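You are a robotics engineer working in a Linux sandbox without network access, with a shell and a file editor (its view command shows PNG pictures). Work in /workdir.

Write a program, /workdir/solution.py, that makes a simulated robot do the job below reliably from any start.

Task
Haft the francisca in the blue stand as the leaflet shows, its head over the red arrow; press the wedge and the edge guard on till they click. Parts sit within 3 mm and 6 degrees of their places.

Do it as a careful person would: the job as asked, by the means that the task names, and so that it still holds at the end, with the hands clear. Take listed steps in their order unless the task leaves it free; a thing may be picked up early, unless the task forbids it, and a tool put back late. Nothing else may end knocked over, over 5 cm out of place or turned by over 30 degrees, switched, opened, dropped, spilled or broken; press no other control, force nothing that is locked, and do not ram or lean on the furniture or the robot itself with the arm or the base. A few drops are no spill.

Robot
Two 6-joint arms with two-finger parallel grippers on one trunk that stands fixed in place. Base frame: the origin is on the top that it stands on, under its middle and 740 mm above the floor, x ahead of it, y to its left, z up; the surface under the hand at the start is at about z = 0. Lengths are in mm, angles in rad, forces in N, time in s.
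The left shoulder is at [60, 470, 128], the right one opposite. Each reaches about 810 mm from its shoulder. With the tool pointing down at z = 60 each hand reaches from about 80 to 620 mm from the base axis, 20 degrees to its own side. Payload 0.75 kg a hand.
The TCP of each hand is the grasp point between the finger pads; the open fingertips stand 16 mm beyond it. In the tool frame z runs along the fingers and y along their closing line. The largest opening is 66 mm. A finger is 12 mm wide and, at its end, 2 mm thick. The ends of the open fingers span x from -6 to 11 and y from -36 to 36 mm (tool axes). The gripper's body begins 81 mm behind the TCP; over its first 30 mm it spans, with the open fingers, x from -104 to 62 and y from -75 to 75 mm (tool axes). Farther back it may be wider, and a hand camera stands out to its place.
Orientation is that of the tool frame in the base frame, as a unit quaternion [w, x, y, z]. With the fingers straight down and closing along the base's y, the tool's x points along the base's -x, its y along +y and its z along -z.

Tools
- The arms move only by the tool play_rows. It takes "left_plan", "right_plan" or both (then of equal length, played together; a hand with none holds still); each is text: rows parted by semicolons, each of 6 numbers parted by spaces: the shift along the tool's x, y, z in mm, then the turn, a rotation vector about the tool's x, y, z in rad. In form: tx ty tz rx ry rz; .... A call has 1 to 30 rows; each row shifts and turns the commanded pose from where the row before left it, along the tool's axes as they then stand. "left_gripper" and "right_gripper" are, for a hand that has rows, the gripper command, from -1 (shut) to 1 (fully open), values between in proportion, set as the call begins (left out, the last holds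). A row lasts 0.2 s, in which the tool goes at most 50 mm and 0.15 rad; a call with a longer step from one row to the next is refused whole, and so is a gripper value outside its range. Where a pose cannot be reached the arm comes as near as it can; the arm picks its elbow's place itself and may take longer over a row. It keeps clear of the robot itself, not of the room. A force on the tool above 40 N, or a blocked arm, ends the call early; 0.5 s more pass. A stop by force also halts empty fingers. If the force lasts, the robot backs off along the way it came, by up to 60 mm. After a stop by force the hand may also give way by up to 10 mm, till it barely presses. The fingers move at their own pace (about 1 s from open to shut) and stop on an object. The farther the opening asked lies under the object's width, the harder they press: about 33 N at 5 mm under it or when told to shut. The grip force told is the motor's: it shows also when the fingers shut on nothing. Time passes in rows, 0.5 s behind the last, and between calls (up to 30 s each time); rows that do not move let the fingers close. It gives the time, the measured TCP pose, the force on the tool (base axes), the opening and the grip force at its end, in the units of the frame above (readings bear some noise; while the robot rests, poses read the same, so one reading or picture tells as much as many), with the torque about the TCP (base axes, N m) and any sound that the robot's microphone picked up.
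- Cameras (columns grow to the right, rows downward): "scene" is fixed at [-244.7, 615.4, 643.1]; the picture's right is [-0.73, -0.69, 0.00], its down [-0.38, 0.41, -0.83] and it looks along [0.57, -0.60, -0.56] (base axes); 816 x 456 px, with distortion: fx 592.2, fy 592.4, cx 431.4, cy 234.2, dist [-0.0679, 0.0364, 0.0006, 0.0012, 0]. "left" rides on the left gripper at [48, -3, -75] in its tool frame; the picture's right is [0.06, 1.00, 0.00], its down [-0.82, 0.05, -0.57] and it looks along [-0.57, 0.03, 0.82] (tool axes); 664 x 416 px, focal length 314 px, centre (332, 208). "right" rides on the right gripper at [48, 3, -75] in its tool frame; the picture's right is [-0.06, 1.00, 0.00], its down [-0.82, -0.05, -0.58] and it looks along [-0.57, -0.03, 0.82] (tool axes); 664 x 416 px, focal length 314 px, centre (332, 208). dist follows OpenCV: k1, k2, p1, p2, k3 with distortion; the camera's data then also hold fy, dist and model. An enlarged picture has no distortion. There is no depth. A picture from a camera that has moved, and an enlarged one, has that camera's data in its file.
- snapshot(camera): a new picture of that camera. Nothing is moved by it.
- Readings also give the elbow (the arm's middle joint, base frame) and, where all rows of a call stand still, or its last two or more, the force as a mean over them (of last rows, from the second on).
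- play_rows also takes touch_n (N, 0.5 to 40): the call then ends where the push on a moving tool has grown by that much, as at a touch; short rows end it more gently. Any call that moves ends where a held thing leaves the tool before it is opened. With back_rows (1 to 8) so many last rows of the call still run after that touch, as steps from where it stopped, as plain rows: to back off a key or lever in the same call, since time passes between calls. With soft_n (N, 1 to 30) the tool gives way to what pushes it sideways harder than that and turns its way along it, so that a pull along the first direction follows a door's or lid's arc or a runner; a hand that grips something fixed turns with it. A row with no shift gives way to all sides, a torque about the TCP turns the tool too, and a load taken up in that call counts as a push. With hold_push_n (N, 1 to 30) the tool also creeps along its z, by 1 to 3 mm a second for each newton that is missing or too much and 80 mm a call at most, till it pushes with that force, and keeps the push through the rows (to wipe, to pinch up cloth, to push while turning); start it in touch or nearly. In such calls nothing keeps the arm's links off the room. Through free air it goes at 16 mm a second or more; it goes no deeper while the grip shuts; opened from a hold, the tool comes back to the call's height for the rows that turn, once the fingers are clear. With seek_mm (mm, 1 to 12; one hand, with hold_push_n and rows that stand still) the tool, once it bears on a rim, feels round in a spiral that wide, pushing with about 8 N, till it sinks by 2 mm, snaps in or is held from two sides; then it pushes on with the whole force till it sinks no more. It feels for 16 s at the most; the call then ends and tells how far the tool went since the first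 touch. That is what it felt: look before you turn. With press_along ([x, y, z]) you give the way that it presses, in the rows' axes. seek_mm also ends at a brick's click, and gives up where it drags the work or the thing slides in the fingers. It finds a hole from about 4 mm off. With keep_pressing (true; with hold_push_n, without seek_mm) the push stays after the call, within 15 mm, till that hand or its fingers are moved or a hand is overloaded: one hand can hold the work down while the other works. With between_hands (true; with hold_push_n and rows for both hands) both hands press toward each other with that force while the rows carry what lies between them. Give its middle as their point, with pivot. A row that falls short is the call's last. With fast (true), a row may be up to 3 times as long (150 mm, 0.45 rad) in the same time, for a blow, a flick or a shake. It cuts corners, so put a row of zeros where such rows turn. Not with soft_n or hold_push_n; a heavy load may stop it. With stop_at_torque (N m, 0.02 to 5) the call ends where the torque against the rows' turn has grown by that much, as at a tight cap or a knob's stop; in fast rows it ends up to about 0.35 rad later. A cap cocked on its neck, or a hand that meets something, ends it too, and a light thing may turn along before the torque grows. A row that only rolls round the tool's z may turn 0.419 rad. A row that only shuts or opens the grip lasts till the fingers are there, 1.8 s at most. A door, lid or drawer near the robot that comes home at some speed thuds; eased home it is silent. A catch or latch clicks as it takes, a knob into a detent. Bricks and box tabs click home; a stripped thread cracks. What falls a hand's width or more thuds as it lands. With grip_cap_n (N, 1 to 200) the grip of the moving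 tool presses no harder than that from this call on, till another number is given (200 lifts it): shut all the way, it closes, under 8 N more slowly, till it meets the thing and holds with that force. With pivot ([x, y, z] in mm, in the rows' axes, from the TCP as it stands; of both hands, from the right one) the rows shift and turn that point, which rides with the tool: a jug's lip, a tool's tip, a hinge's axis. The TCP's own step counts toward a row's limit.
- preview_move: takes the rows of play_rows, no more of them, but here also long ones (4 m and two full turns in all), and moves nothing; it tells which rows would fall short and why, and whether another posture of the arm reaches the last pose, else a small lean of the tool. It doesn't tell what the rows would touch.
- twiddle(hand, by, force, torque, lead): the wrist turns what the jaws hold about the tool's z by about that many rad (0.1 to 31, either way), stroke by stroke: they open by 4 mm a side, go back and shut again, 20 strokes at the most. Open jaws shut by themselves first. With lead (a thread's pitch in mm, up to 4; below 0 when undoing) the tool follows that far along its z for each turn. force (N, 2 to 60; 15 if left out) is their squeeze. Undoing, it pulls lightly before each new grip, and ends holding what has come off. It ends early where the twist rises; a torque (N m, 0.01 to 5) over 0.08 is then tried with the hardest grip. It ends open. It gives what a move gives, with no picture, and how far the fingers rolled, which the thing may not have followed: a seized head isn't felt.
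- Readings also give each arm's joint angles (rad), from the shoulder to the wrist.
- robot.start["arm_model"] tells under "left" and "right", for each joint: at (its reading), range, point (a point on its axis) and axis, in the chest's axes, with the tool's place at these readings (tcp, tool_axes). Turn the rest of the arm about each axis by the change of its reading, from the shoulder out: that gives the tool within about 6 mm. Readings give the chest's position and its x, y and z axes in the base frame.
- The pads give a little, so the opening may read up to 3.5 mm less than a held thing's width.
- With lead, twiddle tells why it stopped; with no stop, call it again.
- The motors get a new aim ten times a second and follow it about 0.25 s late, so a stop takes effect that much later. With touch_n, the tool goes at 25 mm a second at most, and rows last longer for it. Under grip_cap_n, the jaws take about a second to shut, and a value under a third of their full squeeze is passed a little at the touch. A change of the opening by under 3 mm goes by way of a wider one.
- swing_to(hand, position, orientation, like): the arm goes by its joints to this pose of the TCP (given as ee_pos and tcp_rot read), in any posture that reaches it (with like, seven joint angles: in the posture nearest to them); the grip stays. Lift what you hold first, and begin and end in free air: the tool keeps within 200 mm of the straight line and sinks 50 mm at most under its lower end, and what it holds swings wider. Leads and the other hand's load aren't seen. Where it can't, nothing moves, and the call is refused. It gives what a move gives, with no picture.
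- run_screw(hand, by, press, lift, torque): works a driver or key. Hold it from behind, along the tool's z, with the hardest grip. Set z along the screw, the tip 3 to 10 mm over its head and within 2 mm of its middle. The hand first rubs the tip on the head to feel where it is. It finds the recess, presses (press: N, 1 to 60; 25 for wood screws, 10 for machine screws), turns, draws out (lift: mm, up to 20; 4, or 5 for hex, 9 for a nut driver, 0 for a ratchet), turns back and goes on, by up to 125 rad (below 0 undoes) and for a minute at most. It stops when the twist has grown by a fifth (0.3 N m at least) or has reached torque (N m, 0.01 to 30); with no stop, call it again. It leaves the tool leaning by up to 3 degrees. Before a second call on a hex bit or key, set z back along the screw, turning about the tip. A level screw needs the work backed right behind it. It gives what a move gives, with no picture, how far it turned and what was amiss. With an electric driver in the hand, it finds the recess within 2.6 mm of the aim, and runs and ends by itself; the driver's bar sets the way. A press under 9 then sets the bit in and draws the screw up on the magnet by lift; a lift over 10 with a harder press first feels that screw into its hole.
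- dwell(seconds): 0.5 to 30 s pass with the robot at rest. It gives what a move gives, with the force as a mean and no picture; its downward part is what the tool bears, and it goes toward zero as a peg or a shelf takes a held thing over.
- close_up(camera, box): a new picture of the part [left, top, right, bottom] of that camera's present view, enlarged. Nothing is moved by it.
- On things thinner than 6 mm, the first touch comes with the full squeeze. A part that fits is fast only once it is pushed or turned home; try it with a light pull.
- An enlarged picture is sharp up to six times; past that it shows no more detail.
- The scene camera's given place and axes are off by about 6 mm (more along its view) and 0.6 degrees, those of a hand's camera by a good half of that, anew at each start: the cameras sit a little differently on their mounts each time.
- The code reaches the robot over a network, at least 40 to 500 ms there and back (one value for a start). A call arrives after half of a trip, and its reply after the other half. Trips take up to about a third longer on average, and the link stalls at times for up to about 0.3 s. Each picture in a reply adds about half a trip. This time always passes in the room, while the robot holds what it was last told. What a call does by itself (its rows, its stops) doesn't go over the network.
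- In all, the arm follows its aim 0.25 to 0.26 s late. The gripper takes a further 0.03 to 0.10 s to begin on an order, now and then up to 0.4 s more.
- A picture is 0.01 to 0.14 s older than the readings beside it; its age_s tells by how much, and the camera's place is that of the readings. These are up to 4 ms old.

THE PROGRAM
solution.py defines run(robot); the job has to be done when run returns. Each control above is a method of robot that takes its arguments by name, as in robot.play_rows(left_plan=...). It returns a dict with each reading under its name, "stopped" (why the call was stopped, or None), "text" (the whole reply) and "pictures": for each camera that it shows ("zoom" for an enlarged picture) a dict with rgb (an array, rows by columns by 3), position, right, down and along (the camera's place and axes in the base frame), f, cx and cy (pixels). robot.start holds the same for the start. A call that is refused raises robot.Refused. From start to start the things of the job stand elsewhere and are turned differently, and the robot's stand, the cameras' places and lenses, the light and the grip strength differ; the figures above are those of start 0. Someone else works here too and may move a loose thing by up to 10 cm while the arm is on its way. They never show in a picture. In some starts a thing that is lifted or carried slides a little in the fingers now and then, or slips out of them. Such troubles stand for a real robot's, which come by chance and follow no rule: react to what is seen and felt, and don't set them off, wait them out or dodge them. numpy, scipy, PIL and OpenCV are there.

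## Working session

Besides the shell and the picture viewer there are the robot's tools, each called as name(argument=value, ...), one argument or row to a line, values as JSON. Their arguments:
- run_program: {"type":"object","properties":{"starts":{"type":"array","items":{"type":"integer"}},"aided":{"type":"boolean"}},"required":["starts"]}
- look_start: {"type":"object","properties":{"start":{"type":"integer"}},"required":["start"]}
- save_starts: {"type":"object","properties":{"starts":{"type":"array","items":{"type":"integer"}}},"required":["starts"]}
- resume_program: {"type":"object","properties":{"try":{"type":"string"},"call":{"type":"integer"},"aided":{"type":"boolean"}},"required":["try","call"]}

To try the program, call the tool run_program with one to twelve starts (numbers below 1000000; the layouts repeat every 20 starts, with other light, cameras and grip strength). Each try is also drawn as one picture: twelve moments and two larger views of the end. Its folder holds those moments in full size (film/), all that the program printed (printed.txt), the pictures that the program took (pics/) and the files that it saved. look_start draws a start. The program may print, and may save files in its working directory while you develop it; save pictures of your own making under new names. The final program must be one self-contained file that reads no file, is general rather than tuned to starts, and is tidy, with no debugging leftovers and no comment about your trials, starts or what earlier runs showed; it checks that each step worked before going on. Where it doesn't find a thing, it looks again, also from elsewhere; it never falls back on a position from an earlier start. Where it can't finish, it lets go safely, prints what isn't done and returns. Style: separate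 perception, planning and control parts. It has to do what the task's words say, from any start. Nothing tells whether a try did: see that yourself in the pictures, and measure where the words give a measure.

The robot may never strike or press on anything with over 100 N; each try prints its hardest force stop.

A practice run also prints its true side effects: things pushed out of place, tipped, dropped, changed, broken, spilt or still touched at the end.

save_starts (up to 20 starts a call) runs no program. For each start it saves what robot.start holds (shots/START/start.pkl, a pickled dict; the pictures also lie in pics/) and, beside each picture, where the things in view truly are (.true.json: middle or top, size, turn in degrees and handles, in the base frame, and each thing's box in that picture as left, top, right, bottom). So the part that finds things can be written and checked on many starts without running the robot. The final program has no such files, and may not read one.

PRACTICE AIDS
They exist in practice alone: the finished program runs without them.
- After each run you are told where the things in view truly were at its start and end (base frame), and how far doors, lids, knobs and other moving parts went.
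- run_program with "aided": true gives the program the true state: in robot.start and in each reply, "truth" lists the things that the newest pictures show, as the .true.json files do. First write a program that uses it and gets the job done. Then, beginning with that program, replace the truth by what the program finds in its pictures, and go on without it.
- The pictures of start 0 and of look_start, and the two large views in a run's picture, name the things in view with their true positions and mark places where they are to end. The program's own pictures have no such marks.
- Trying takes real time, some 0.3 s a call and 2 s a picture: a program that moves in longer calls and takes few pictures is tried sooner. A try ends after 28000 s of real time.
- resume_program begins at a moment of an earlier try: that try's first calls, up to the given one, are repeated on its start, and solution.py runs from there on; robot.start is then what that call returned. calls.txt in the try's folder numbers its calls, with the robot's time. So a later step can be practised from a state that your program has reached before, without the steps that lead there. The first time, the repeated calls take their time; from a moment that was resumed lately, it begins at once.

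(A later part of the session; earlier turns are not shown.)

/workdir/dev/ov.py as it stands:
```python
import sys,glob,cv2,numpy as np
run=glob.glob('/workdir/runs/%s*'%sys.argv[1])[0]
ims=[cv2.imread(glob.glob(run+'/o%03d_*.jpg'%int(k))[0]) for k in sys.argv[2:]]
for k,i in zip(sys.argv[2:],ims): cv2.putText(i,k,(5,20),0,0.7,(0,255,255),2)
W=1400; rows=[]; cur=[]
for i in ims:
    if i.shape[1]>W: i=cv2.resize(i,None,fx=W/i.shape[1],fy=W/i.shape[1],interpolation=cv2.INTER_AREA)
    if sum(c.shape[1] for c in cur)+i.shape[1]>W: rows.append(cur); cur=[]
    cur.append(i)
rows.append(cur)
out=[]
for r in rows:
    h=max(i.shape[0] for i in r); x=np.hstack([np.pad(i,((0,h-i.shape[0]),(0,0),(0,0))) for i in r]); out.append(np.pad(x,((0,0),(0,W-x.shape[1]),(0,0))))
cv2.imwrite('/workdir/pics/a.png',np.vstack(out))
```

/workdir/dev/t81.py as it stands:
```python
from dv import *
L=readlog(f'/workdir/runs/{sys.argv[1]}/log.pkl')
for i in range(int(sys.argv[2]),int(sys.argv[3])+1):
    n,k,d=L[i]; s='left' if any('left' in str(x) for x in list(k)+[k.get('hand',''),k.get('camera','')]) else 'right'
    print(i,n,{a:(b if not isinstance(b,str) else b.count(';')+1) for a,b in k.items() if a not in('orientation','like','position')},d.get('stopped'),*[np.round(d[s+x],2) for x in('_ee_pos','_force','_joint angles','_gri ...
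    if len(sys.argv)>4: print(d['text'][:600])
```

```bash
cd /workdir; awk '/CARRY wedge.*None/{f=1} f' runs/062_start339/dev.txt | awk '/CARRY guard/{f=1} f' | grep -v "blind None\|locate" | cut -c1-200 | head -90
```

```text
CARRY guard right cost 4.4 spot [ 400.  -440.    49.2] w 28 open 39 back 50 grasp [-6.5  9.9  0. ] call 63 t None
  travel right [ 261. -320.   62.] err 1.3 call 65
   fit 6 guard [0.77] E[ 6.2  1.4 -0.6] y1 t90/90 L 1.03 arm 1.6/0.2
   fit 7 guard [0.77] E[ 4.9  4.9 -0.6] y1 t90/90 L 1.08 arm 0.7/0.2
  take [-0.  -0.2  0.6  0.2 -0.2 -0.2] width 26.8
   hold 8 1.21 [ 1.8  0.6 -0.1  0.  -0.1  0.9] 26.8 E[3.7 7.  1.4] y1 t90/90
  travel right [ 394. -432.   96.] err 2.3 call 75
   hold 9 1.22 [ 0.1 -0.2  0.  -0.   0.1 -0.3] 26.8 E[ 6.9  9.1 -2.8] y-2 t90/90
  press 3 short -2.7 off 2.2 turn 1.2 [-7.9 -1.8 14.3] []
   fit 10 guard [0.92] E[ 5.5  9.9 -1. ] y-2 t90/90 L 1.24 arm 1.5/0.3
STATE 3 call 84
  travel right [ 424. -404.  349.] err 1.9 call 85
CARRY haft left cost 0.8 spot None w 30 open 52 back 50 grasp [ -0.   -6.  153.5] call 87 t None
  travel left [231.  62.  80.] err 1.1 call 89
   fit 11 haft [0.79] E[-3.2  6.6  0.9] y1 t90/90 L 1.11 arm 1.9/0.2
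   fit 12 haft [0.8] E[-3.2  7.4  1.1] y1 t90/90 L 1.12 arm 0.3/0.1
  take [ 0.6  0.1  0.7 -0.1  0.1  0. ] width 28.0
   hold 13 0.86 [ 0.9 -3.   3.9 -1.6 -0.3  0. ] 27.8 E[-2.5  3.3 -0.5] y2 t89/90
  travel left [354.  87. 196.] err 1.6 call 100
  travel right [364.  -2.  71.] err 1.3 call 101
   hold  0.54 [-0.4 -0.8 -2.6  0.6  0.1 -0.7] 27.8 E[-2.1  7.3  0.3] y11 t1/2
   fit 14 haft [0.74 0.45 0.54] E[-1.3  7.3 -0.2] y10 t1/2 L 0.66 arm 1.2/1.4 0.0/0.0
  measure gate 60.0 short 71.7 off 4.8 turn 1.1 lean 0
   hold  0.59 [ 0.2 -0.5  0.1 -0.1 -0.1  0.8] 27.8 E[-1.   7.  -0.9] y11 t0/1
   fit 15 haft [0.68 0.52 0.54] E[-1.1  7.  -0.8] y11 t0/1 L 0.66 arm 0.1/0.1 0.0/0.0
  measure gate 60.0 short 73.2 off 0.5 turn 0.6 lean 0
  aligned 8 short 73.2 off 0.5 turn 0.6
  LOOSE short 55.7 off 3.2 turn 1.2 -> True short 53.6 off 4.4 turn 1.1
  advance 48.0 True short 53.6 off 4.4 turn 1.1 [  4.6 -10.   -3.1]
  LOOSE short 47.2 off 15.3 turn 4.1 -> False short 44.2 off 3.8 turn 1.3
  advance 7 False short 44.2 off 3.8 turn 1.3 [ 3.8 -5.2 -0.8]
   hold  0.68 [ -0.1  -5.7  12.    0.3   0.1 -17.8] 26.2 E[-4.7  7.2  0.2] y1 t0/1
   fit 16 haft [0.67 0.7  0.52] E[-0.9  7.2 -0. ] y1 t2/1 L 0.72 arm 1.7/0.2 0.0/0.0
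  measure gate 60.0 short 86.0 off 3.9 turn 15.9 lean 0
   hold  0.65 [-0.   0.3 -0.6  0.8  0.3 -0.7] 26.1 E[-3.5  6.8  0.2] y1 t1/1
   fit 17 haft [0.61 0.54 0.59] E[-1.5  7.3  0.2] y-1 t0/1 L 0.66 arm 1.1/0.5 0.0/0.0
  measure gate 60.0 short 72.2 off 1.8 turn 1.8 lean 0
  aligned 9 short 69.0 off 1.1 turn 0.4
  advance 48.0 True short 48.7 off 0.5 turn 0.6 [-3.2  9.   3.1]
  LOOSE short 31.3 off 9.9 turn 3.4 -> True short 22.5 off 2.1 turn 0.6
  advance 7 True short 10.9 off 1.6 turn 0.7 [-1.3  9.1  7.8]
  press 3 short 1.5 off 2.4 turn 1.1 [-3.8 13.  12.7] []
   fit 18 haft [0.78 0.61 0.67 0.64] E[-1.9  6.8 -0.1] y0 t1/0 L 0.86 arm 0.3/1.2 0.0/0.0
  inspect True short -0.1 off 1.0 turn 4.1 twists [-4.]
  travel left [307.  89. 110.] err 1.0 call 161
  take [-14.    2.3  -3.1  20.2   0.4   0.1] width 27.7
  advance 5 True short 4.1 off 0.2 turn 0.2 [ 2.4 -6.  -7.7]
  press 3 short 0.1 off 2.9 turn 0.9 [-1.1  6.8 11.1] []
   fit 19 haft [0.83 0.62 0.66 0.64] E[-2.   7.  -0.2] y-0 t1/0 L 0.89 arm 1.6/1.5 0.0/0.0
  inspect True short -0.2 off 1.0 turn 1.6 twists [-1.4]
STATE 4 call 176
CARRY ring left cost 4.2 spot None w 37 open 59 back 50 grasp [ 0.  -3.5 11.3] call 176 t None
  travel right [ 425. -405.  350.] err 0.9 call 177
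  travel left [132. 288.  77.] err 1.8 call 179
   fit 20 ring [0.76] E[-9.1  0.2  0.5] y2 t1/0 L 1.08 arm 2.0/0.2
  travel left [174. 298.  49.] err 2.0 call 182
   fit 21 ring [0.6] E[-9.5 -0.4  0.6] y2 t1/0 L 0.89 arm 0.3/0.3
   fit 22 ring [0.67] E[-8.8  0.2  0.7] y2 t1/0 L 0.95 arm 0.4/0.4
  take [-0.9 -0.1  0.9  0.1 -0.1 -0.1] width 36.7
   hold 23 0.91 [-0.4  0.7  0.9 -0.6  0.2 -0. ] 36.7 E[-6.3  0.4  0.4] y1 t2/0
  travel left [366.  88. 315.] err 3.4 call 193
  travel right [ 365. -102.  331.] err 1.4 call 194
   hold  0.8 [  0.1  -0.6   0.3   1.9  -0.9 -10.2] 36.7 E[ 0.2  7.7 -0.8] y-9 t2/2
   fit 24 ring [0.64 0.7  0.68] E[0.  8.2 0.7] y-2 t1/2 haft [0.6  0.58 0.27] E[-1.9  7.6  1.2] y1 t1/0 L 0.92 arm 2.2/0.2 1.8/0.2
  measure gate 244.0 short 256.6 off 5.2 turn 4.3 lean 2
   hold  0.88 [-0.2 -0.9  0.2 -0.2 -0.2 -4.1] 36.7 E[0.2 8.3 0.9] y-7 t1/0
   fit 25 ring [0.64 0.62 0.73] E[0.9 7.7 1.1] y-3 t1/0 haft [0.56 0.58 0.39] E[-1.7  7.1  1.4] y0 t1/0 L 0.90 arm 0.6/0.2 0.5/0.1
  measure gate 244.0 short 255.7 off 1.6 turn 0.6 lean 2
  aligned 9 short 252.8 off 0.8 turn 0.4
  advance 232.0 True short 232.6 off 0.3 turn 0.4 [  5.1 -11.2   2.5]
  advance 189.5 True short 189.0 off 1.1 turn 0.1 [  3.8 -11.3   1.1]
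   hold  0.96 [-0.2  1.6 -0.4 -0.2  0.1  0.6] 36.7 E[-0.6  7.2  2. ] y-2 t1/0
   fit 26 ring [0.63 0.74 0.74] E[-0.6  7.3  1.5] y-1 t1/0 haft [0.66 0.62 0.56] E[-1.3  7.4  0.9] y0 t1/0 L 0.96 arm 0.5/0.1 0.4/0.2
  measure gate 167.5 short 180.6 off 1.8 turn 1.9 lean 2
  aligned 5 short 175.8 off 0.7 turn 0.2
  advance 155.5 True short 154.4 off 0.4 turn 0.3 [ 1.1 -0.9  3. ]
  advance 7 True short 5.5 off 0.9 turn 2.0 [ 0.2 -1.7  3.5]
  press 2 short 0.1 off 1.9 turn 2.3 [-4.3  2.3 11.6] []
   fit 27 ring [0.59 0.   0.74] E[-3.8  6.7  0. ] y0 t1/0 haft [0.85 0.79 0.61] E[-2.4  7.2  2.3] y0 t1/0 L 0.91 arm 0.3/0.1 0.8/0.1
  inspect True short -2.3 off 0.6 turn 1.4 twists [-1.   1.3]
  travel left [319.  87.  72.] err 1.8 call 226
  take [-1.2 -0.5  1.   1.7 -0.9  0.7] width 36.9
  advance 5 True short 5.0 off 0.7 turn 2.0 [ 3.1 -7.4 -4.8]
  press 4 short -2.7 off 1.4 turn 3.0 [-7.3  5.7 15.9] []
   fit 28 ring [0.59 0.   0.61] E[-4.   7.4  0.1] y0 t1/0 haft [0.84 0.77 0.61] E[-2.4  6.9 -0. ] y-0 t1/0 L 0.81 arm 0.3/0.1 0.1/0.0
  inspect True short 0.1 off 0.7 turn 0.8 twists [-1.4  0.7]
STATE 5 call 241
CARRY grip left cost 0.3 spot None w 30 open 52 back 50 grasp [-1.3  0.3  4.4] call 241 t None
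  travel right [ 424. -404.  348.] err 3.1 call 242
  travel left [317. 235. 163.] err 1.8 call 244
```

```bash
cd /workdir; awk '/CARRY guard.*spot None/{f=1} f' runs/062_start339/dev.txt | grep -v "blind None\|locate" | cut -c1-170 | head -70
```

```text
CARRY guard right cost 0.3 spot None w 15 open 37 back 50 grasp [-3.2  0.   8.1] call 452 t None
  travel left [424. 405. 348.] err 2.4 call 453
  travel right [ 431. -407.   88.] err 2.4 call 456
   fit 63 guard [0.54] E[ 8.9  9.5 -0.5] y55 t89/90 L 0.82 arm 0.6/0.3
   fit 64 guard [0.51] E[ 9.3 10.2 -2.2] y87 t90/90 L 0.75 arm 1.5/0.2
  take [ 0.2 -0.6  0.9  0.3 -0.2  0.5] width 14.0
   hold 65 0.81 [ 4.6 -0.3 -1.8  0.7 -0.1 -0. ] 14.0 E[ 9.   8.7 -6. ] y-12 t89/90
  travel right [366. -90. 260.] err 2.4 call 467
  travel left [172.  10. 309.] err 4.3 call 468
   hold  0.64 [-8.2 -0.   3.5  0.3 -0.8  0.3] 14.0 E[3.2 1.2 1.2] y18 t89/88
   fit 66 guard [0.44 0.44 0.32] E[ 3.4  0.3 -0. ] y21 t89/88 head [0.   0.54 0.69] E[ 1.   6.9 -0. ] y5 t2/93 L 0.65 arm 1.1/0.1 1.4/0.2
  measure gate 19.0 short 34.4 off 8.7 turn 1.2 lean 0
   hold  0.69 [ 0.3 -0.2 -0.5 -0.3  0.1 -0.2] 14.0 E[2.6 1.3 0.7] y13 t88/87
   fit 67 guard [0.42 0.42 0.31] E[3.1 1.1 0.6] y7 t88/87 head [0.   0.56 0.67] E[ 0.9  6.9 -0. ] y5 t2/93 L 0.64 arm 0.4/0.1 0.3/0.1
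  measure gate 19.0 short 31.0 off 1.1 turn 0.5 lean 0
  aligned 10 short 24.0 off 1.1 turn 0.1
  advance 10 True short 16.5 off 6.0 turn 0.8 [ -8.2 -12.8  -3.3]
  press 1 short 14.2 off 16.1 turn 2.2 [ -9.5 -20.8  -2.3] ['snap']
   hold  0.68 [ 0.1 -0.4  0.3 -0.3  0.1 -0.3] 14.0 E[ 2.4  0.9 -1.1] y11 t88/87
   fit 68 guard [0.45 0.42 0.35] E[3.4 1.2 0.3] y8 t87/87 head [0.45 0.58 0.67] E[0.9 7.8 0. ] y-18 t2/92 L 0.66 arm 1.1/0.3 1.4/0.2
  measure gate 19.0 short 32.2 off 11.7 turn 3.4 lean 0
   hold  0.65 [ 0.1 -0.1  0.2  1.3 -0.1 -0.4] 14.0 E[2.5 1.5 0.2] y22 t89/88
   fit 69 guard [0.4  0.41 0.33] E[ 3.   1.6 -0.1] y17 t89/88 head [0.   0.57 0.67] E[ 0.9  7.7 -0.2] y-18 t2/92 L 0.63 arm 0.3/0.1 0.4/0.1
  measure gate 19.0 short 30.5 off 0.4 turn 0.9 lean 0
  aligned 8 short 30.5 off 0.4 turn 0.9
  LOOSE short 19.2 off 8.9 turn 1.4 -> False short 18.5 off 7.5 turn 1.2
  advance 10 False short 18.5 off 7.5 turn 1.2 [11.9  1.6  2.9]
   hold  0.65 [ 0.1 -0.1  0.1  0.1 -0.  -0.2] 14.0 E[3.4 1.7 0.4] y17 t89/88
   fit 70 guard [0.43 0.44 0.35] E[3.7 1.5 0.1] y16 t89/88 head [0.   0.57 0.68] E[ 0.8  7.5 -0.4] y-14 t2/92 L 0.66 arm 0.2/0.1 0.3/0.1
  measure gate 19.0 short 30.4 off 1.2 turn 0.5 lean 0
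  aligned 6 short 24.3 off 1.2 turn 0.2
  LOOSE short 19.1 off 8.9 turn 1.2 -> False short 18.6 off 7.1 turn 1.1
  advance 10 False short 18.6 off 7.1 turn 1.1 [10.   0.7  2. ]
   hold  0.64 [ 0.1 -0.2 -0.   0.6  0.2 -0.3] 14.0 E[ 2.7  1.5 -0.2] y15 t88/88
   fit 71 guard [0.41 0.45 0.34] E[ 3.3  0.8 -0.5] y13 t88/88 head [0.   0.57 0.68] E[ 1.1  6.8 -0.5] y-15 t2/92 L 0.65 arm 0.2/0.1 0.9/0.2
  measure gate 19.0 short 29.3 off 2.3 turn 0.5 lean 0
  aligned 6 short 24.3 off 1.2 turn 0.3
  LOOSE short 18.3 off 6.7 turn 0.9 -> False short 17.9 off 6.8 turn 1.2
  advance 10 False short 17.9 off 6.8 turn 1.2 [11.7  2.6  2.3]
   hold  0.68 [ 0.   0.1  0.3  0.  -0.1  0.1] 14.0 E[3.5 0.7 0.1] y13 t88/88
   fit 72 guard [0.39 0.47 0.3 ] E[3.2 1.6 0.5] y12 t88/88 head [0.   0.58 0.7 ] E[ 1.2  6.8 -0.3] y-8 t2/92 L 0.64 arm 0.6/0.1 0.8/0.1
  measure gate 19.0 short 31.6 off 1.5 turn 0.9 lean 0
  aligned 7 short 31.0 off 0.7 turn 0.2
  LOOSE short 19.3 off 8.2 turn 0.9 -> False short 19.2 off 8.6 turn 1.2
  advance 10 False short 19.2 off 8.6 turn 1.2 [ 9.4 -1.3  0.6]
   hold  0.64 [ 0.4 -0.4 -0.3  1.3  0.2 -0.4] 14.0 E[1.9 1.1 0.2] y15 t89/88
   fit 73 guard [0.39 0.4  0.32] E[3.2 0.9 0.3] y18 t89/88 head [0.   0.58 0.68] E[ 1.   7.6 -0.3] y-15 t2/92 L 0.62 arm 0.1/0.1 1.1/0.3
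  measure gate 19.0 short 30.1 off 1.4 turn 1.5 lean 0
  aligned 6 short 24.4 off 0.2 turn 0.3
  LOOSE short 18.9 off 8.7 turn 1.4 -> False short 18.1 off 5.9 turn 1.2
  advance 10 False short 18.1 off 5.9 turn 1.2 [11.   2.1  2. ]
   hold  0.65 [ 0.2  0.1 -0.  -0.   0.   0.5] 14.0 E[3.7 2.3 0.2] y19 t89/88
   fit 74 guard [0.38 0.49 0.31] E[ 3.9  0.7 -0.3] y18 t89/88 head [0.   0.57 0.67] E[ 1.4  6.8 -0.5] y0 t2/92 L 0.64 arm 0.7/0.3 1.5/0.3
  measure gate 19.0 short 29.5 off 2.1 turn 2.6 lean 0
   hold  0.67 [ 0.3 -0.4 -0.4  0.5  0.2 -0.5] 14.0 E[ 3.1  1.5 -0.2] y17 t88/88
   fit 75 guard [0.4  0.48 0.36] E[ 3.6  1.6 -0.3] y17 t88/88 head [0.61 0.58 0.7 ] E[ 1.6  6.9 -0.7] y0 t2/92 L 0.67 arm 0.3/0.0 0.4/0.1
  measure gate 19.0 short 29.4 off 3.9 turn 1.1 lean 0
  aligned 12 short 26.6 off 0.3 turn 0.2
  LOOSE short 18.1 off 8.2 turn 1.0 -> False short 17.7 off 7.1 turn 1.3
  advance 10 False short 17.7 off 7.1 turn 1.3 [11.2  1.9  2. ]
  !! TROUBLE the guard catches on its way in call 544
  travel left [423. 404. 348.] err 2.7 call 547
  travel right [ 165. -139.   90.] err 1.8 call 548
   hold 76 0.79 [ 7.4  0.3 -5.5  0.1  4.1 -0.1] 14.0 E[ 0.7  3.6 -4.8] y-35 t86/90
  press 4 short -5.3 off 3.2 turn 0.7 [ 1.4 -0.2 13.6] ['snap']
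   fit 77 guard [0.43] E[ 3.6  3.1 -0.2] y0 t89/90 L 0.68 arm 0.6/0.1
   fit 78 guard [0.58] E[1.5 2.7 1.2] y26 t89/90 L 0.86 arm 0.3/0.1
STATE 12 call 558
CARRY guard right cost 0.0 spot None w 15 open 37 back 50 grasp [-7.5  0.   4.5] call 558 t None
  travel right [ 205. -137.   87.] err 2.6 call 561
```

```bash
cd /workdir; awk '/STATE 12/{f=1} f' runs/062_start339/dev.txt | grep -v "blind None\|locate" | cut -c1-170 | head -60; grep -n "guard" runs/062_start339/dev.txt | head -5 | cut -c1-170; sed -n '/^def spine_evidence/,/^def nudges/p' dev/src/f_find.py; cd dev; python ov.py 062_start339 63 64 67 
```

```text
STATE 12 call 558
CARRY guard right cost 0.0 spot None w 15 open 37 back 50 grasp [-7.5  0.   4.5] call 558 t None
  travel right [ 205. -137.   87.] err 2.6 call 561
   fit 79 guard [0.85] E[0.3 3.4 1.3] y7 t90/90 L 1.09 arm 0.5/0.2
   fit 80 guard [0.89] E[2.  3.3 1.9] y15 t90/90 L 1.13 arm 0.7/0.1
  take [-0.7 -0.3  0.5  0.   0.1 -0. ] width 14.1
   hold 81 1.07 [-0.1  0.8  0.3  0.   0.4  0.3] 14.1 E[4.1 3.4 2.2] y24 t89/89
  travel right [373. -81. 263.] err 3.4 call 571
  travel left [176.  12. 310.] err 3.4 call 572
   hold  0.86 [ 0.5  0.3 -1.5  0.9 -0.1 -0.1] 14.1 E[1.8 6.7 1.2] y21 t89/89
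   fit 82 guard [0.77 0.34 0.4 ] E[ 3.1  5.6 -0.3] y16 t88/89 head [0.47 0.58 0.7 ] E[ 1.4  7.1 -0.2] y-10 t2/92 L 0.78 arm 1.4/0.5 2.7/0.5
  !! TROUBLE the guard does not lie in the fingers as it should call 577
  travel left [425. 405. 348.] err 2.2 call 579
  travel right [ 154. -135.   99.] err 5.8 call 581
   hold 83 0.98 [ 1.4 -0.8  3.8  4.5  0.   0.2] 14.1 E[2.4 2.7 0.8] y84 t90/90
  press 2 short 0.8 off 1.4 turn 0.7 [-1.4 -3.4 13.3] ['snap']
   fit 84 guard [0.75] E[ 5.2  1.7 -0.1] y23 t90/90 L 1.05 arm 3.1/0.6
STATE 13 call 589
CARRY guard right cost 0.5 spot None w 15 open 37 back 50 grasp [-4.7  0.  12.4] call 589 t None
  travel right [ 202. -136.   95.] err 4.2 call 591
   fit 85 guard [0.47] E[ 5.4  3.1 -0. ] y24 t89/90 L 0.70 arm 1.0/0.1
   fit 86 guard [0.8] E[0.9 3.3 0.7] y1 t90/90 L 1.10 arm 1.1/0.2
   fit 87 guard [0.7] E[1.1 3.2 1. ] y-2 t90/90 L 1.00 arm 0.2/0.1
  take [-0.1  1.  -0.3  0.  -0.2  0.2] width 14.1
   hold 88 1.09 [ 0.6  1.1 -1.5 -0.2  2.4 -0.1] 14.1 E[-0.6  2.4  1.4] y-66 t87/90
  travel right [376. -91. 259.] err 5.1 call 603
  travel left [178.  11. 310.] err 3.3 call 604
   hold  0.92 [-0.4  1.4  2.   0.1 -2.9  1.9] 14.1 E[ 3.9  6.5 -0. ] y-58 t89/90
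   fit 89 guard [0.66 0.56 0.49] E[2.9 7.  0. ] y25 t90/90 head [0.   0.58 0.69] E[ 1.3  7.2 -0.5] y-10 t2/92 L 0.88 arm 0.9/0.3 1.6/0.2
  measure gate 19.0 short 31.7 off 0.6 turn 2.2 lean 0
   hold  0.99 [-0.1  1.1  0.5  0.3 -0.6  1.4] 14.1 E[ 4.2  6.6 -0.5] y-33 t89/92
   fit 90 guard [0.74 0.62 0.42] E[ 3.9  6.6 -0.1] y-3 t89/92 head [0.   0.57 0.7 ] E[ 1.5  7.2 -0.5] y-10 t2/92 L 0.91 arm 0.4/0.1 0.2/0.0
  measure gate 19.0 short 31.1 off 1.9 turn 1.2 lean 0
  aligned 10 short 23.3 off 0.7 turn 0.2
  advance 10 True short 11.0 off 0.8 turn 0.3 [-9.  -8.4 -6.2]
  press 2 short -3.0 off 1.2 turn 0.6 [ -8.8 -11.5  -6.9] ['snap', 'snap']
   fit 91 guard [0.65 0.54 0.49] E[ 2.3  7.1 -0.3] y10 t88/93 head [0.78 0.52 0.62] E[ 1.7  6.9 -0.4] y-12 t2/93 L 0.86 arm 0.5/0.2 1.6/0.3
  inspect True short 0.1 off 1.6 turn 1.8 twists [-1.8  0.7 -0.6 -2.7  0.6  1.  -0.1 -1. ]
  travel right [ 425. -403.  348.] err 3.3 call 626
  travel left [423. 405. 348.] err 2.7 call 628
35:    guard [ 250.6 -296.8    7.4] E[ 4.6 -1.7 -0.6] y-1 t90/90 stand [361.5  86.6   0. ] call 41
48:CARRY guard right cost 4.4 spot [ 400.  -440.    49.2] w 28 open 39 back 50 grasp [-6.5  9.9  0. ] call 63 t None
50:   fit 6 guard [0.77] E[ 6.2  1.4 -0.6] y1 t90/90 L 1.03 arm 1.6/0.2
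51:   fit 7 guard [0.77] E[ 4.9  4.9 -0.6] y1 t90/90 L 1.08 arm 0.7/0.2
57:   fit 10 guard [0.92] E[ 5.5  9.9 -1. ] y-2 t90/90 L 1.24 arm 1.5/0.3
def spine_evidence(guard, views):
    """Above 0 where the yellow rivets show on the side that is taken for the guard's spine."""
    evidence = 0.5 * guard.t[2, 2]
    for view in views:
        eye = unit(apply(inv(guard.t), view.t[:3, 3]))
        yellow = np.clip(view.table[1] - colours(view.smooth)[..., 1] - 0.1, 0, 0.4)
        for sign in (1, -1):
            rivets = view.sample(yellow, apply(guard.t, RIVETS * [1, np.sign(eye[1]), sign]))
            evidence += sign * rivets.max(1).sum() * min(2 * abs(eye[1]), 1)
    return evidence


def turn_spine(guard, views):
    """Turns the guard's model over where the views tell so: its outline is the same both ways up."""
    if guard.kind == "guard" and spine_evidence(guard, views) < 0:
        guard.put(guard.t @ HALF_TURNS[2], mm=2, deg=5)


def lookalikes(part):
    """The poses that look much like a part's own from above: a tube's when rolled, the wedge's end for end."""
    if part.kind == "wedge":
        return end_for_end(part.mesh, part.t)
    return [part.t @ pose(rot=rot_z(a * DEG)) for a in (0, 45, 90, 135)]


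def nudges(part):
```

View /workdir/pics/a.png

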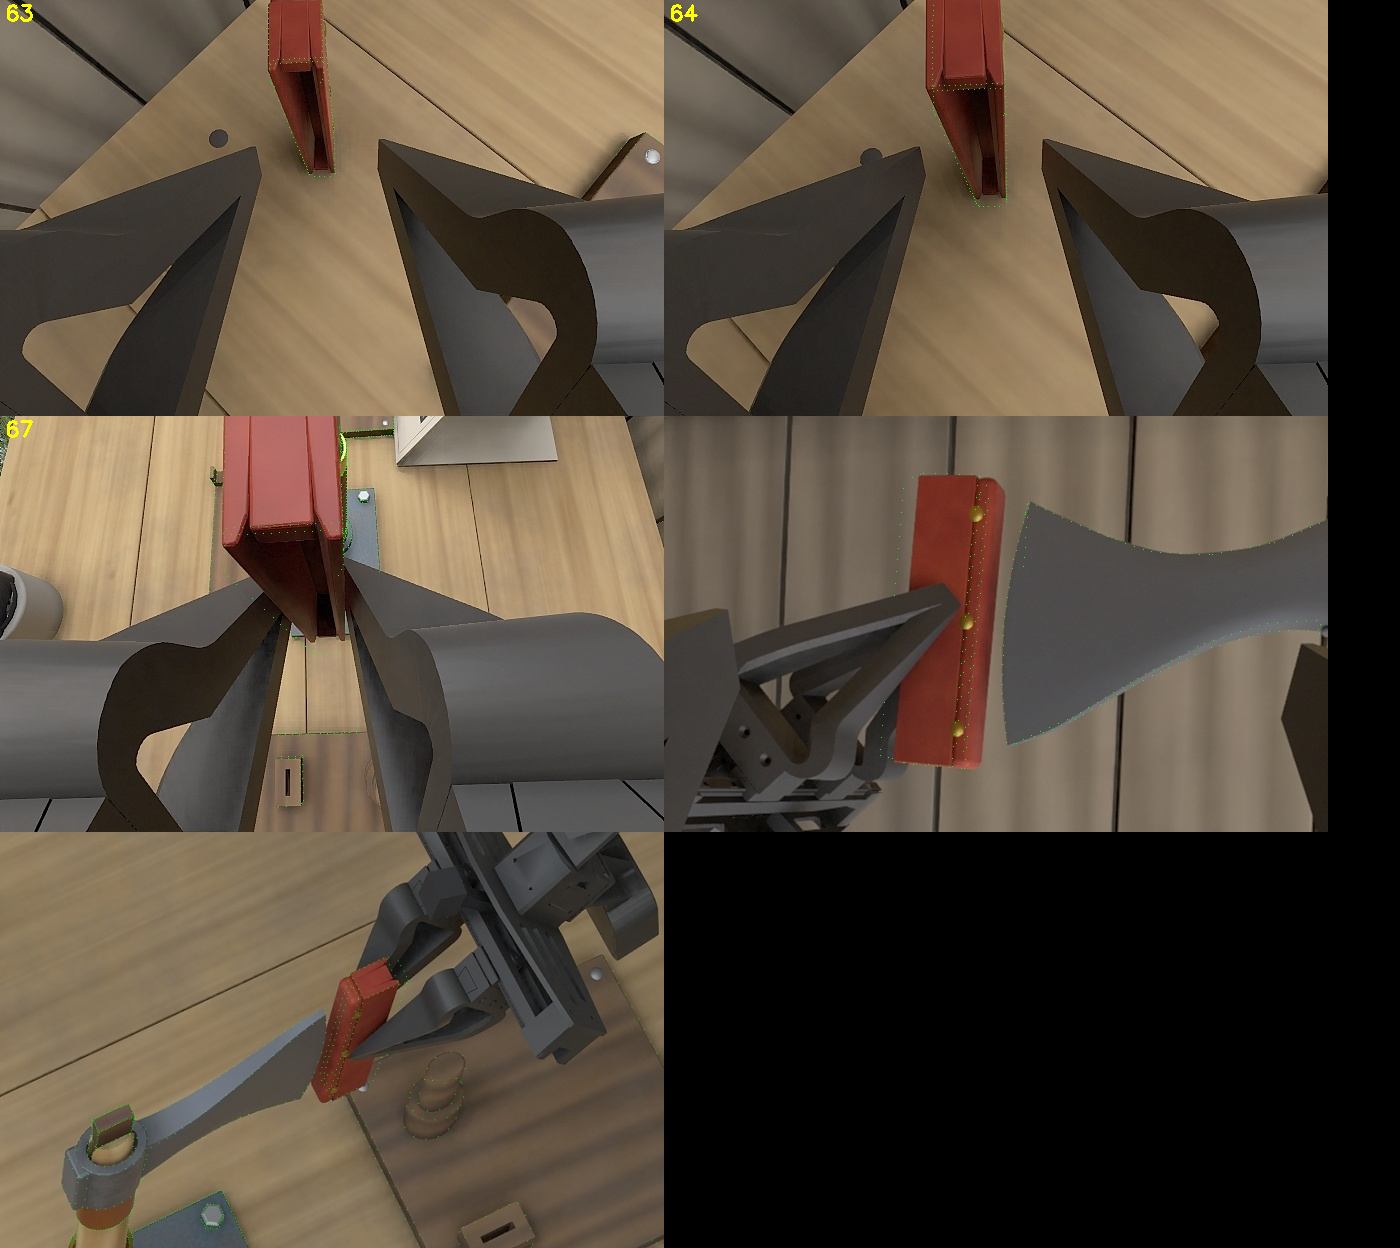

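```bash
cd /workdir/dev; python ov.py 062_start339 6 7 8 10; cat rj.py; grep -n "turn_spine\|RIVETS" src/*.py; sed -n '/^def nudges/,/^def slips/p;/^def misfits/,$p' src/f_find.py; grep -n "SYMMETRIES = " -A4 src/*.py; grep -n "HALF_TURNS = " src/*.py
```

```text
"""replays a job from a saved state with the recorded replies"""
from dv import *
import lib,collections
class Stop(BaseException): pass
class Fake:
    class Refused(Exception): pass
    def __init__(s,L,n,lens,upto): s.L,s.n,s.upto=L,n,upto; s.start={'pictures':lens}
    def __getattr__(s,name):
        def f(**k):
            if s.n>=s.upto: raise Stop
            s.n+=1; m,kk,d=s.L[s.n]
            if m!=name: print('diverged at',s.n,m,name); raise Stop
            s.last=d; return withrgb(d)
        return f
def job(run,st,upto):
    run=glob.glob(f'/workdir/runs/{run}*')[0]
    k,n,w,samples,prep,arms,lens=pickle.load(open(f'{run}/state{int(st):02d}.pkl','rb')); r=Fake(readlog(run+'/log.pkl'),n,lens,upto)
    for p in w.parts: p.mesh=MESHES[p.kind]
    w.keep_outs=WIDE_KEEP_OUTS; w.walls=[x.moved(w.stand.t) for x in WALLS]; j=Job.__new__(Job); j.world=w; j.eyes=Eyes(r,w); j.eyes.samples=samples; j.arms={h:Arm(r,w,h) for h in HANDS}; j.prepared=prep
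    for h,a in j.arms.items(): a.joints,a.aim,a.aim_known=arms[h]
    j.survey=Survey(w,j.eyes,j.arms); j.survey.calibrated=True; j.troubles=collections.Counter(); j.planner=Planner(w)
    j.survey.earlier={}; j.r=r
    return j
def go(j):
    try:
        while True: j.advance()
    except Stop: pass
src/f_find.py:321:        turn_spine(part, views)
src/f_find.py:404:RIVETS = np.array([[(x + dx, 7.5, 7 + dz) for dx in range(-3, 4) for dz in range(-2, 3)] for x in (-36, 0, 36)])
src/f_find.py:414:            rivets = view.sample(yellow, apply(guard.t, RIVETS * [1, np.sign(eye[1]), sign]))
src/f_find.py:419:def turn_spine(guard, views):
def nudges(part):
    """The poses that a part may have if it lies a little off on the table."""
    middle = apply(part.t, part.mesh.middle)
    return [shifted(turned(part.t, turn / part.mesh.radius * Z, middle), [x, y, 0])
            for turn in (0, 5, -5) for x in (0, 5, -5) for y in (0, 5, -5)]


def slips(part, tool):
def misfits(part):
    """The poses that a part may have on its base: caught on the way in, or the guard swung with the head."""
    if part.kind == "guard":
        return [part.base.t @ pose(rot=rot_z(a * DEG)) @ part.home for a in (0, 2, -2, 4, -4, 6, -6, 9, -9)]
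    return [part.seat(short) for short in np.arange(0, part.gates[0] + 1, 8)]


def best_guess(views, part, guesses, others, cameras=(), favour=0.03):
    """Fits a part from each guess and leaves it at the fit that the views bear out best, favouring the first.

    A guess gains nothing by lying outside a view that shows the first one.
    """
    found, starts, node, count = [], [camera.t for camera in cameras], part.node, 0
    for k, t in enumerate(guesses):
        node.t = node.prior = inv(chain_pose(part.chain[:-1])) @ t
        scores = likenesses(Fit(views, [part], [node, *cameras], (7, 4, 2, 1.2), others, 160), part, others)
        count = count if k else len(scores)
        score = float(np.mean(scores + [0.4] * (count - len(scores)) or [0.0]))
        found.append((score + favour * (k == 0), score, node.t, node.t if k else node.prior))
        for camera, start in zip(cameras, starts):
            camera.t = start
    _, score, node.t, node.prior = max(found, key=first)
    return score


def grounded(t, mesh):
    """A mesh's pose t, lowered onto the table."""
    return shifted(t, -apply(t, mesh.v)[:, 2].min() * Z)


def lay_flat(world, part):
    """Sets a part down flat where it is nearly so, has even ground and leans on no other part."""
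    t, mesh = part.t, part.mesh
    ups = [t[:3, 2], unit(Z - t[2, 2] * t[:3, 2])] if part.kind in TUBES else t[:3, :3].T
    up = max((axis * np.sign(axis[2]) for axis in ups), key=lambda axis: axis[2])
    flat = turned(t, log_rot(turn_onto(up, Z)), apply(t, mesh.middle))
    points = apply(flat, mesh.v)
    ground = world.ground(points)
    rise = ground.max() - points[:, 2].min()
    others = [solid for other in world.known_parts([part]) for solid in other.solids()]
    if (angle_between(up, Z) * mesh.radius < 5.5 and np.ptp(ground) < 1 and abs(rise) < 7
            and clearance(apply(t, PART_POINTS[part.kind]), others) > 3):
        part.put(shifted(flat, rise * Z), mm=[3, 3, 0.3], deg=[0.5, 0.5, 8])
src/c_models.py:138:SYMMETRIES = {"haft": HALF_TURNS[:2], "ring": HALF_TURNS, "grip": HALF_TURNS, "collar": HALF_TURNS,
src/c_models.py-139-              "head": HALF_TURNS[:1], "wedge": HALF_TURNS[:2], "guard": HALF_TURNS[:2]}
src/c_models.py-140-FIXTURE_SOLIDS = [
src/c_models.py-141-    Solid(-50, 50, -115, 60, -20, 8), rod(21.3, 25.8, 0, 15.8),
src/c_models.py-142-    *(rod(7, 7, 0, 12.8, pose((x, y, 0))) for x in (-37, 37) for y in (-102, 47)),
src/c_models.py:137:HALF_TURNS = [pose(), pose(rot=rot_z(np.pi)), pose(rot=rot_x(np.pi)), pose(rot=rot_y(np.pi))]
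```

View /workdir/pics/a.png

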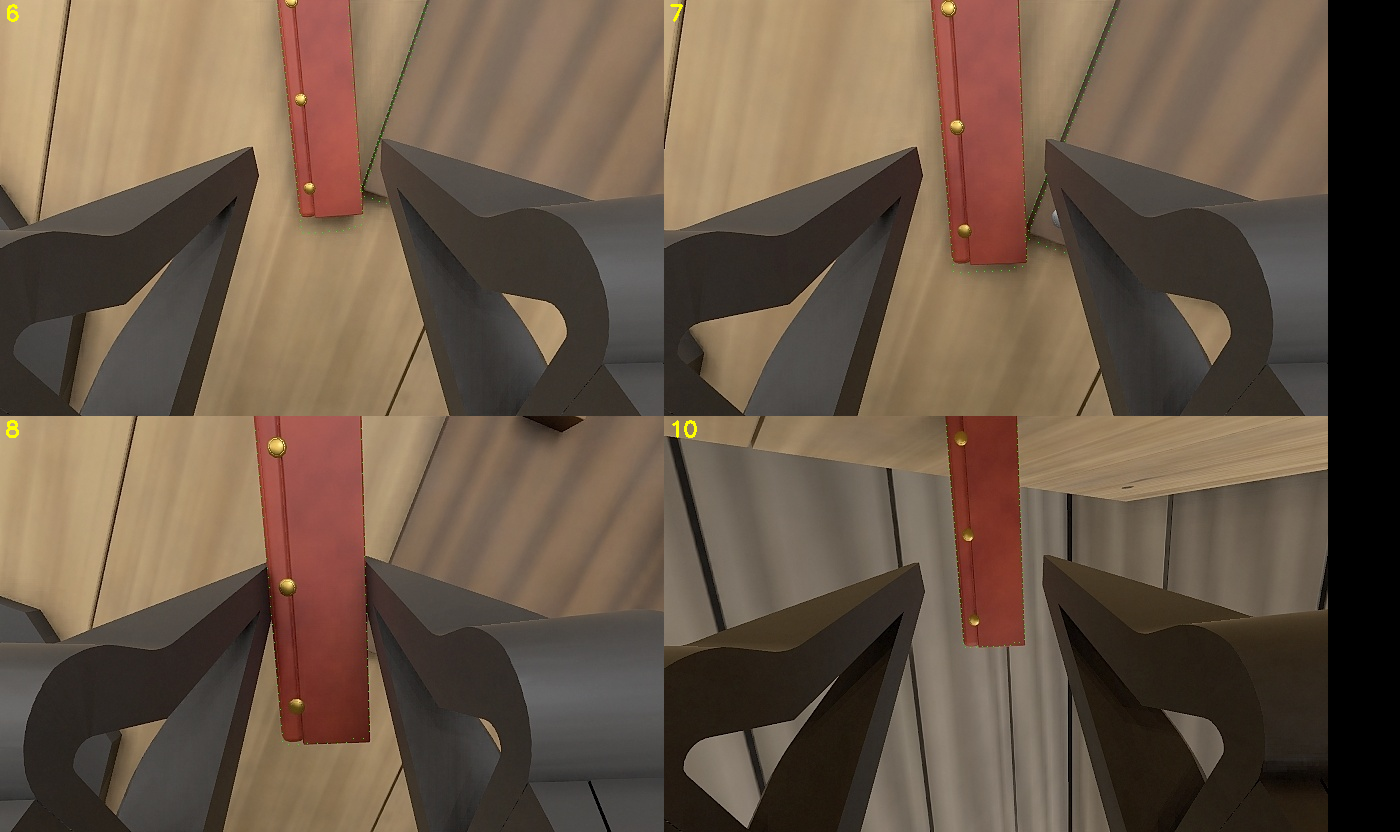

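```bash
cd /workdir/dev; sed -n '/^class Part/,/^class ArmState/p' src/e_world.py; cat sub.py; nproc
```

```text
class Part(Body):
    """One of the things to be put together. Its pose hangs from the room, a hand or the part that carries it."""

    def __init__(self, kind, base, home, gates, out=Z):
        """Its seat is the pose home on a base, entered against out through openings at the distances in gates."""
        self.kind, self.node = kind, Node(pose())
        super().__init__(MESHES[kind], self.node)
        self.base, self.home, self.gates, self.out = base, home, gates, out
        self.paint, self.moves, self.failed_picks = self.mesh.paint[0], 0, []
        self.known = self.examined = self.fitted = False

    def put(self, t, parents=(), mm=1.0, deg=1.0):
        """Sets the part's pose in the room, from now on riding with the parents."""
        self.chain, self.known = [*parents, self.node], True
        self.node.t = inv(chain_pose(parents)) @ t
        self.node.expect(self.node.t, mm, deg)

    def trade_places(self, other):
        """Swaps all that is known of where two like parts lie."""
        for name in ("node", "chain", "examined", "moves", "failed_picks"):
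            mine, theirs = getattr(self, name), getattr(other, name)
            setattr(self, name, theirs)
            setattr(other, name, mine)

    def solids(self, t=None):
        return [solid.moved(self.t if t is None else t) for solid in SOLIDS[self.kind]]

    def seat(self, short=0.0):
        """The part's pose this far short of its seat, on its base as that stands or is going to."""
        pending = isinstance(self.base, Part) and not self.base.fitted
        return (self.base.seat() if pending else self.base.t) @ shifted(self.home, short * self.out)

    def twist(self):
        """How far the part is turned from its seat about its own z."""
        return gap(self.seat(), self.t)[5]

    def swing(self):
        """How far a part on the haft is turned from the way that the stand's arrow points."""
        return self.twist() + self.base.twist()

    def doubt_twist(self, deg):
        """Sets the prior's spread for the part's turn about its own z."""
        covariance = np.linalg.inv(self.node.info)
        covariance[5], covariance[:, 5], covariance[5, 5] = 0, 0, (deg * DEG) ** 2
        self.node.info = np.linalg.inv(covariance)

    def relabel(self, symmetry):
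        self.node.t = self.node.t @ symmetry
        self.node.prior = self.node.prior @ symmetry
        axes = np.kron(np.eye(2), symmetry[:3, :3])
        self.node.info = axes.T @ self.node.info @ axes

    def mount(self):
        """Takes the part to sit on its base, with the play that it has there."""
        self.put(self.seat(), self.base.chain)
        tilt = 0.8 if self.kind in ("haft", *CLICKING) else 2.0
        self.node.expect(self.node.t, 0.7 + 1.5 * self.out, [tilt, tilt, 0.8 if self.kind in CLICKING else 3])

    def accept(self):
        """Takes the part to be fitted. How an oval is turned shows too poorly from the side to be measured anew."""
        self.fitted = True
        if self.kind in OVALS:
            self.doubt_twist(0.7)
            self.node.prior = self.node.prior @ pose(rot=rot_z(self.twist()))


def assembly(stand):
    """The parts in the leaflet's order."""
    def on_haft(kind, z, levels):
        return Part(kind, haft, pose((0, 0, z)), [level - z - MESHES[kind].low[2] for level in levels])
    haft = Part("haft", stand, pose((0, 0, -44), rot_z(-np.pi / 2)), [60.0])
    sleeves = [on_haft(kind, z, (HAFT_TIP, HAFT_SHOULDER)) for kind, z in (("ring", 75), ("grip", 127), ("ring", 179))]
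    collar, head, wedge = (on_haft(kind, z, [HAFT_TIP]) for kind, z in (("collar", 249.5), ("head", 263.5), ("wedge", 287)))
    return [haft, *sleeves, collar, head, wedge, Part("guard", head, pose((116, 0, 39), rot_y(np.pi / 2)), [19.0], X)]


class World:
    def __init__(self, reading, pictures):
        self.arms = {side: ArmState(side, reading, pictures[side]) for side in HANDS}
        self.scene = Node(camera_pose(pictures["scene"]), 10, 0.8)
        self.stand, self.leaflet, self.unknown, self.sounds = Node(pose()), None, [], []
        self.fixtures = [Body(mesh, self.stand) for mesh in FIXTURES.values()]
        self.trunk, self.keep_outs, self.walls = Body(TRUNK_MESH), WIDE_KEEP_OUTS, []
        self.parts = assembly(self.fixtures[0])

    def update(self, reading):
        for arm in self.arms.values():
            arm.update(reading)

    def known_parts(self, but=()):
        return [part for part in self.parts if part.known and part not in but]

    def fitted_parts(self):
        return [part for part in self.parts if part.fitted]

    def bodies(self):
        return self.known_parts() + self.fixtures

    def explained(self, view, paint):
        """The known things that could be taken in a view for a part of this paint, or hide it."""
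        alike = {RED: [Body(ARROW, self.stand)], WALNUT: self.fixtures[1:], STEEL: view.blockers}
        return self.known_parts() + alike.get(paint, [])

    def fixture_solids(self):
        return [solid.moved(self.stand.t) for solid in FIXTURE_SOLIDS]

    def fixed_solids(self):
        leaflet = [solid.moved(self.leaflet.t) for solid in LEAFLET_SOLIDS] if self.leaflet else []
        return [TABLE, *self.walls, *TRUNK, *ARM_BASES, *self.keep_outs, *leaflet, *self.fixture_solids()]

    def ground(self, points):
        """The height of the table or fixture under each point."""
        heights = np.zeros(len(points))
        for solid in self.fixture_solids():
            top = solid.t[2, 3] + solid.half[2]
            heights = np.maximum(heights, top * (solid.distance(points * [1, 1, 0] + (top - 1) * Z) < 0))
        return heights

    def solids(self, but=()):
        return self.fixed_solids() + self.unknown + [s for part in self.known_parts(but) for s in part.solids()]

    def blockers(self, camera):
        """What may stand in a camera's sight, other than the things of the job."""
        found = [self.trunk] + ([self.leaflet] if self.leaflet else [])
        for side, arm in self.arms.items():
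            found += arm.tips + arm.roots + (arm.bodies[:2] if side == camera else arm.bodies)
        return found


def camera_pose(picture):
    u, _, v = np.linalg.svd(np.c_[picture["right"], picture["down"], picture["along"]])
    return pose(picture["position"], u @ v)
def sub(f,*pairs):
    f=f if '/' in f else '/workdir/dev/src/'+f
    s=open(f).read()
    for a,b in pairs:
        assert s.count(a)==1,(f,a,s.count(a))
        s=s.replace(a,b)
    open(f,'w').write(s)
2
```

```bash
cd /workdir/dev; sed -n 313,324p src/f_find.py; python ov.py 062_start341 65 66 67; python t81.py 062_start341 419 430 | cut -c1-220
```

```text
    def note(self, part, guesses, views):
        """Takes a part to be near one of some poses. Where its colour is no sure sign, its edges must bear that out."""
        part.put(guesses[0], mm=2.5, deg=7)
        cameras = list(dict.fromkeys(view.chain[0] for view in views))
        score = best_guess(views, part, guesses, self.world.bodies(), cameras)
        if part.kind == "haft" and abs(part.t[2, 2]) < 0.5:
            rest_haft(self.world, part, views, score)
        part.known = part.kind not in PLACES or score > LEAST_LIKENESS[part.kind]
        turn_spine(part, views)
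        for memory in (self.loose, self.blobs, self.tracer):
            memory.cache_clear()
        return part.known
419 play_rows {'left_plan': 3} None [ 79.1 165.6  62.5] [-0.9 -4.1  0.4] [ 1.96 -0.1   0.    2.55 -1.24  0.79 -1.1 ] 35.8
420 play_rows {'left_plan': 4} None [ 90.6 153.1  40.3] [0.3 6.2 3. ] [ 1.89  0.    0.    2.54 -1.37  0.72 -1.01] 35.8
421 snapshot {'camera': 1} None
422 play_rows {'left_plan': 4} None [ 98.4 145.3  32.1] [-1.7 -1.   3.2] [ 1.86  0.05  0.    2.54 -1.48  0.7  -0.92] 35.8
423 play_rows {'left_plan': 1, 'left_gripper': -0.28933333333333344} None [ 98.5 144.9  32.3] [-2.  -2.4  3.1] [ 1.85  0.05  0.    2.54 -1.48  0.7  -0.91] 23.8
424 play_rows {'left_plan': 4} None [102.2 141.7  28.5] [0.7 6.5 3.2] [ 1.84  0.07  0.    2.53 -1.5   0.69 -0.9 ] 23.8
425 play_rows {'left_plan': 1, 'left_gripper': -1.0} None [102.5 141.3  28.4] [-0.3  5.5  2. ] [ 1.83  0.07  0.    2.53 -1.5   0.68 -0.9 ] 12.4
426 play_rows {'left_plan': 19} None [101.9 140.4 100.3] [  1.2  -0.1 -12.1] [ 1.83 -0.17  0.    2.45 -1.16  0.76 -1.35] 12.5
427 snapshot {'camera': 1} None
428 play_rows {'left_plan': 30} None [210.9  64.  188.2] [-2.4 10.2 -8.9] [ 1.38  0.02  0.    1.76 -0.42  1.02  0.18] 12.5
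429 play_rows {'left_plan': 30} None [342.9  27.1 363.3] [-3.2  3.  -6.4] [0.85 0.25 0.   0.96 0.41 1.32 1.97] 11.9
430 play_rows {'left_plan': 13} None [368.4 -17.  320.3] [ 1.5 -1.5  0.8] [0.84 0.34 0.   1.04 0.56 1.09 2.24] 11.9
```

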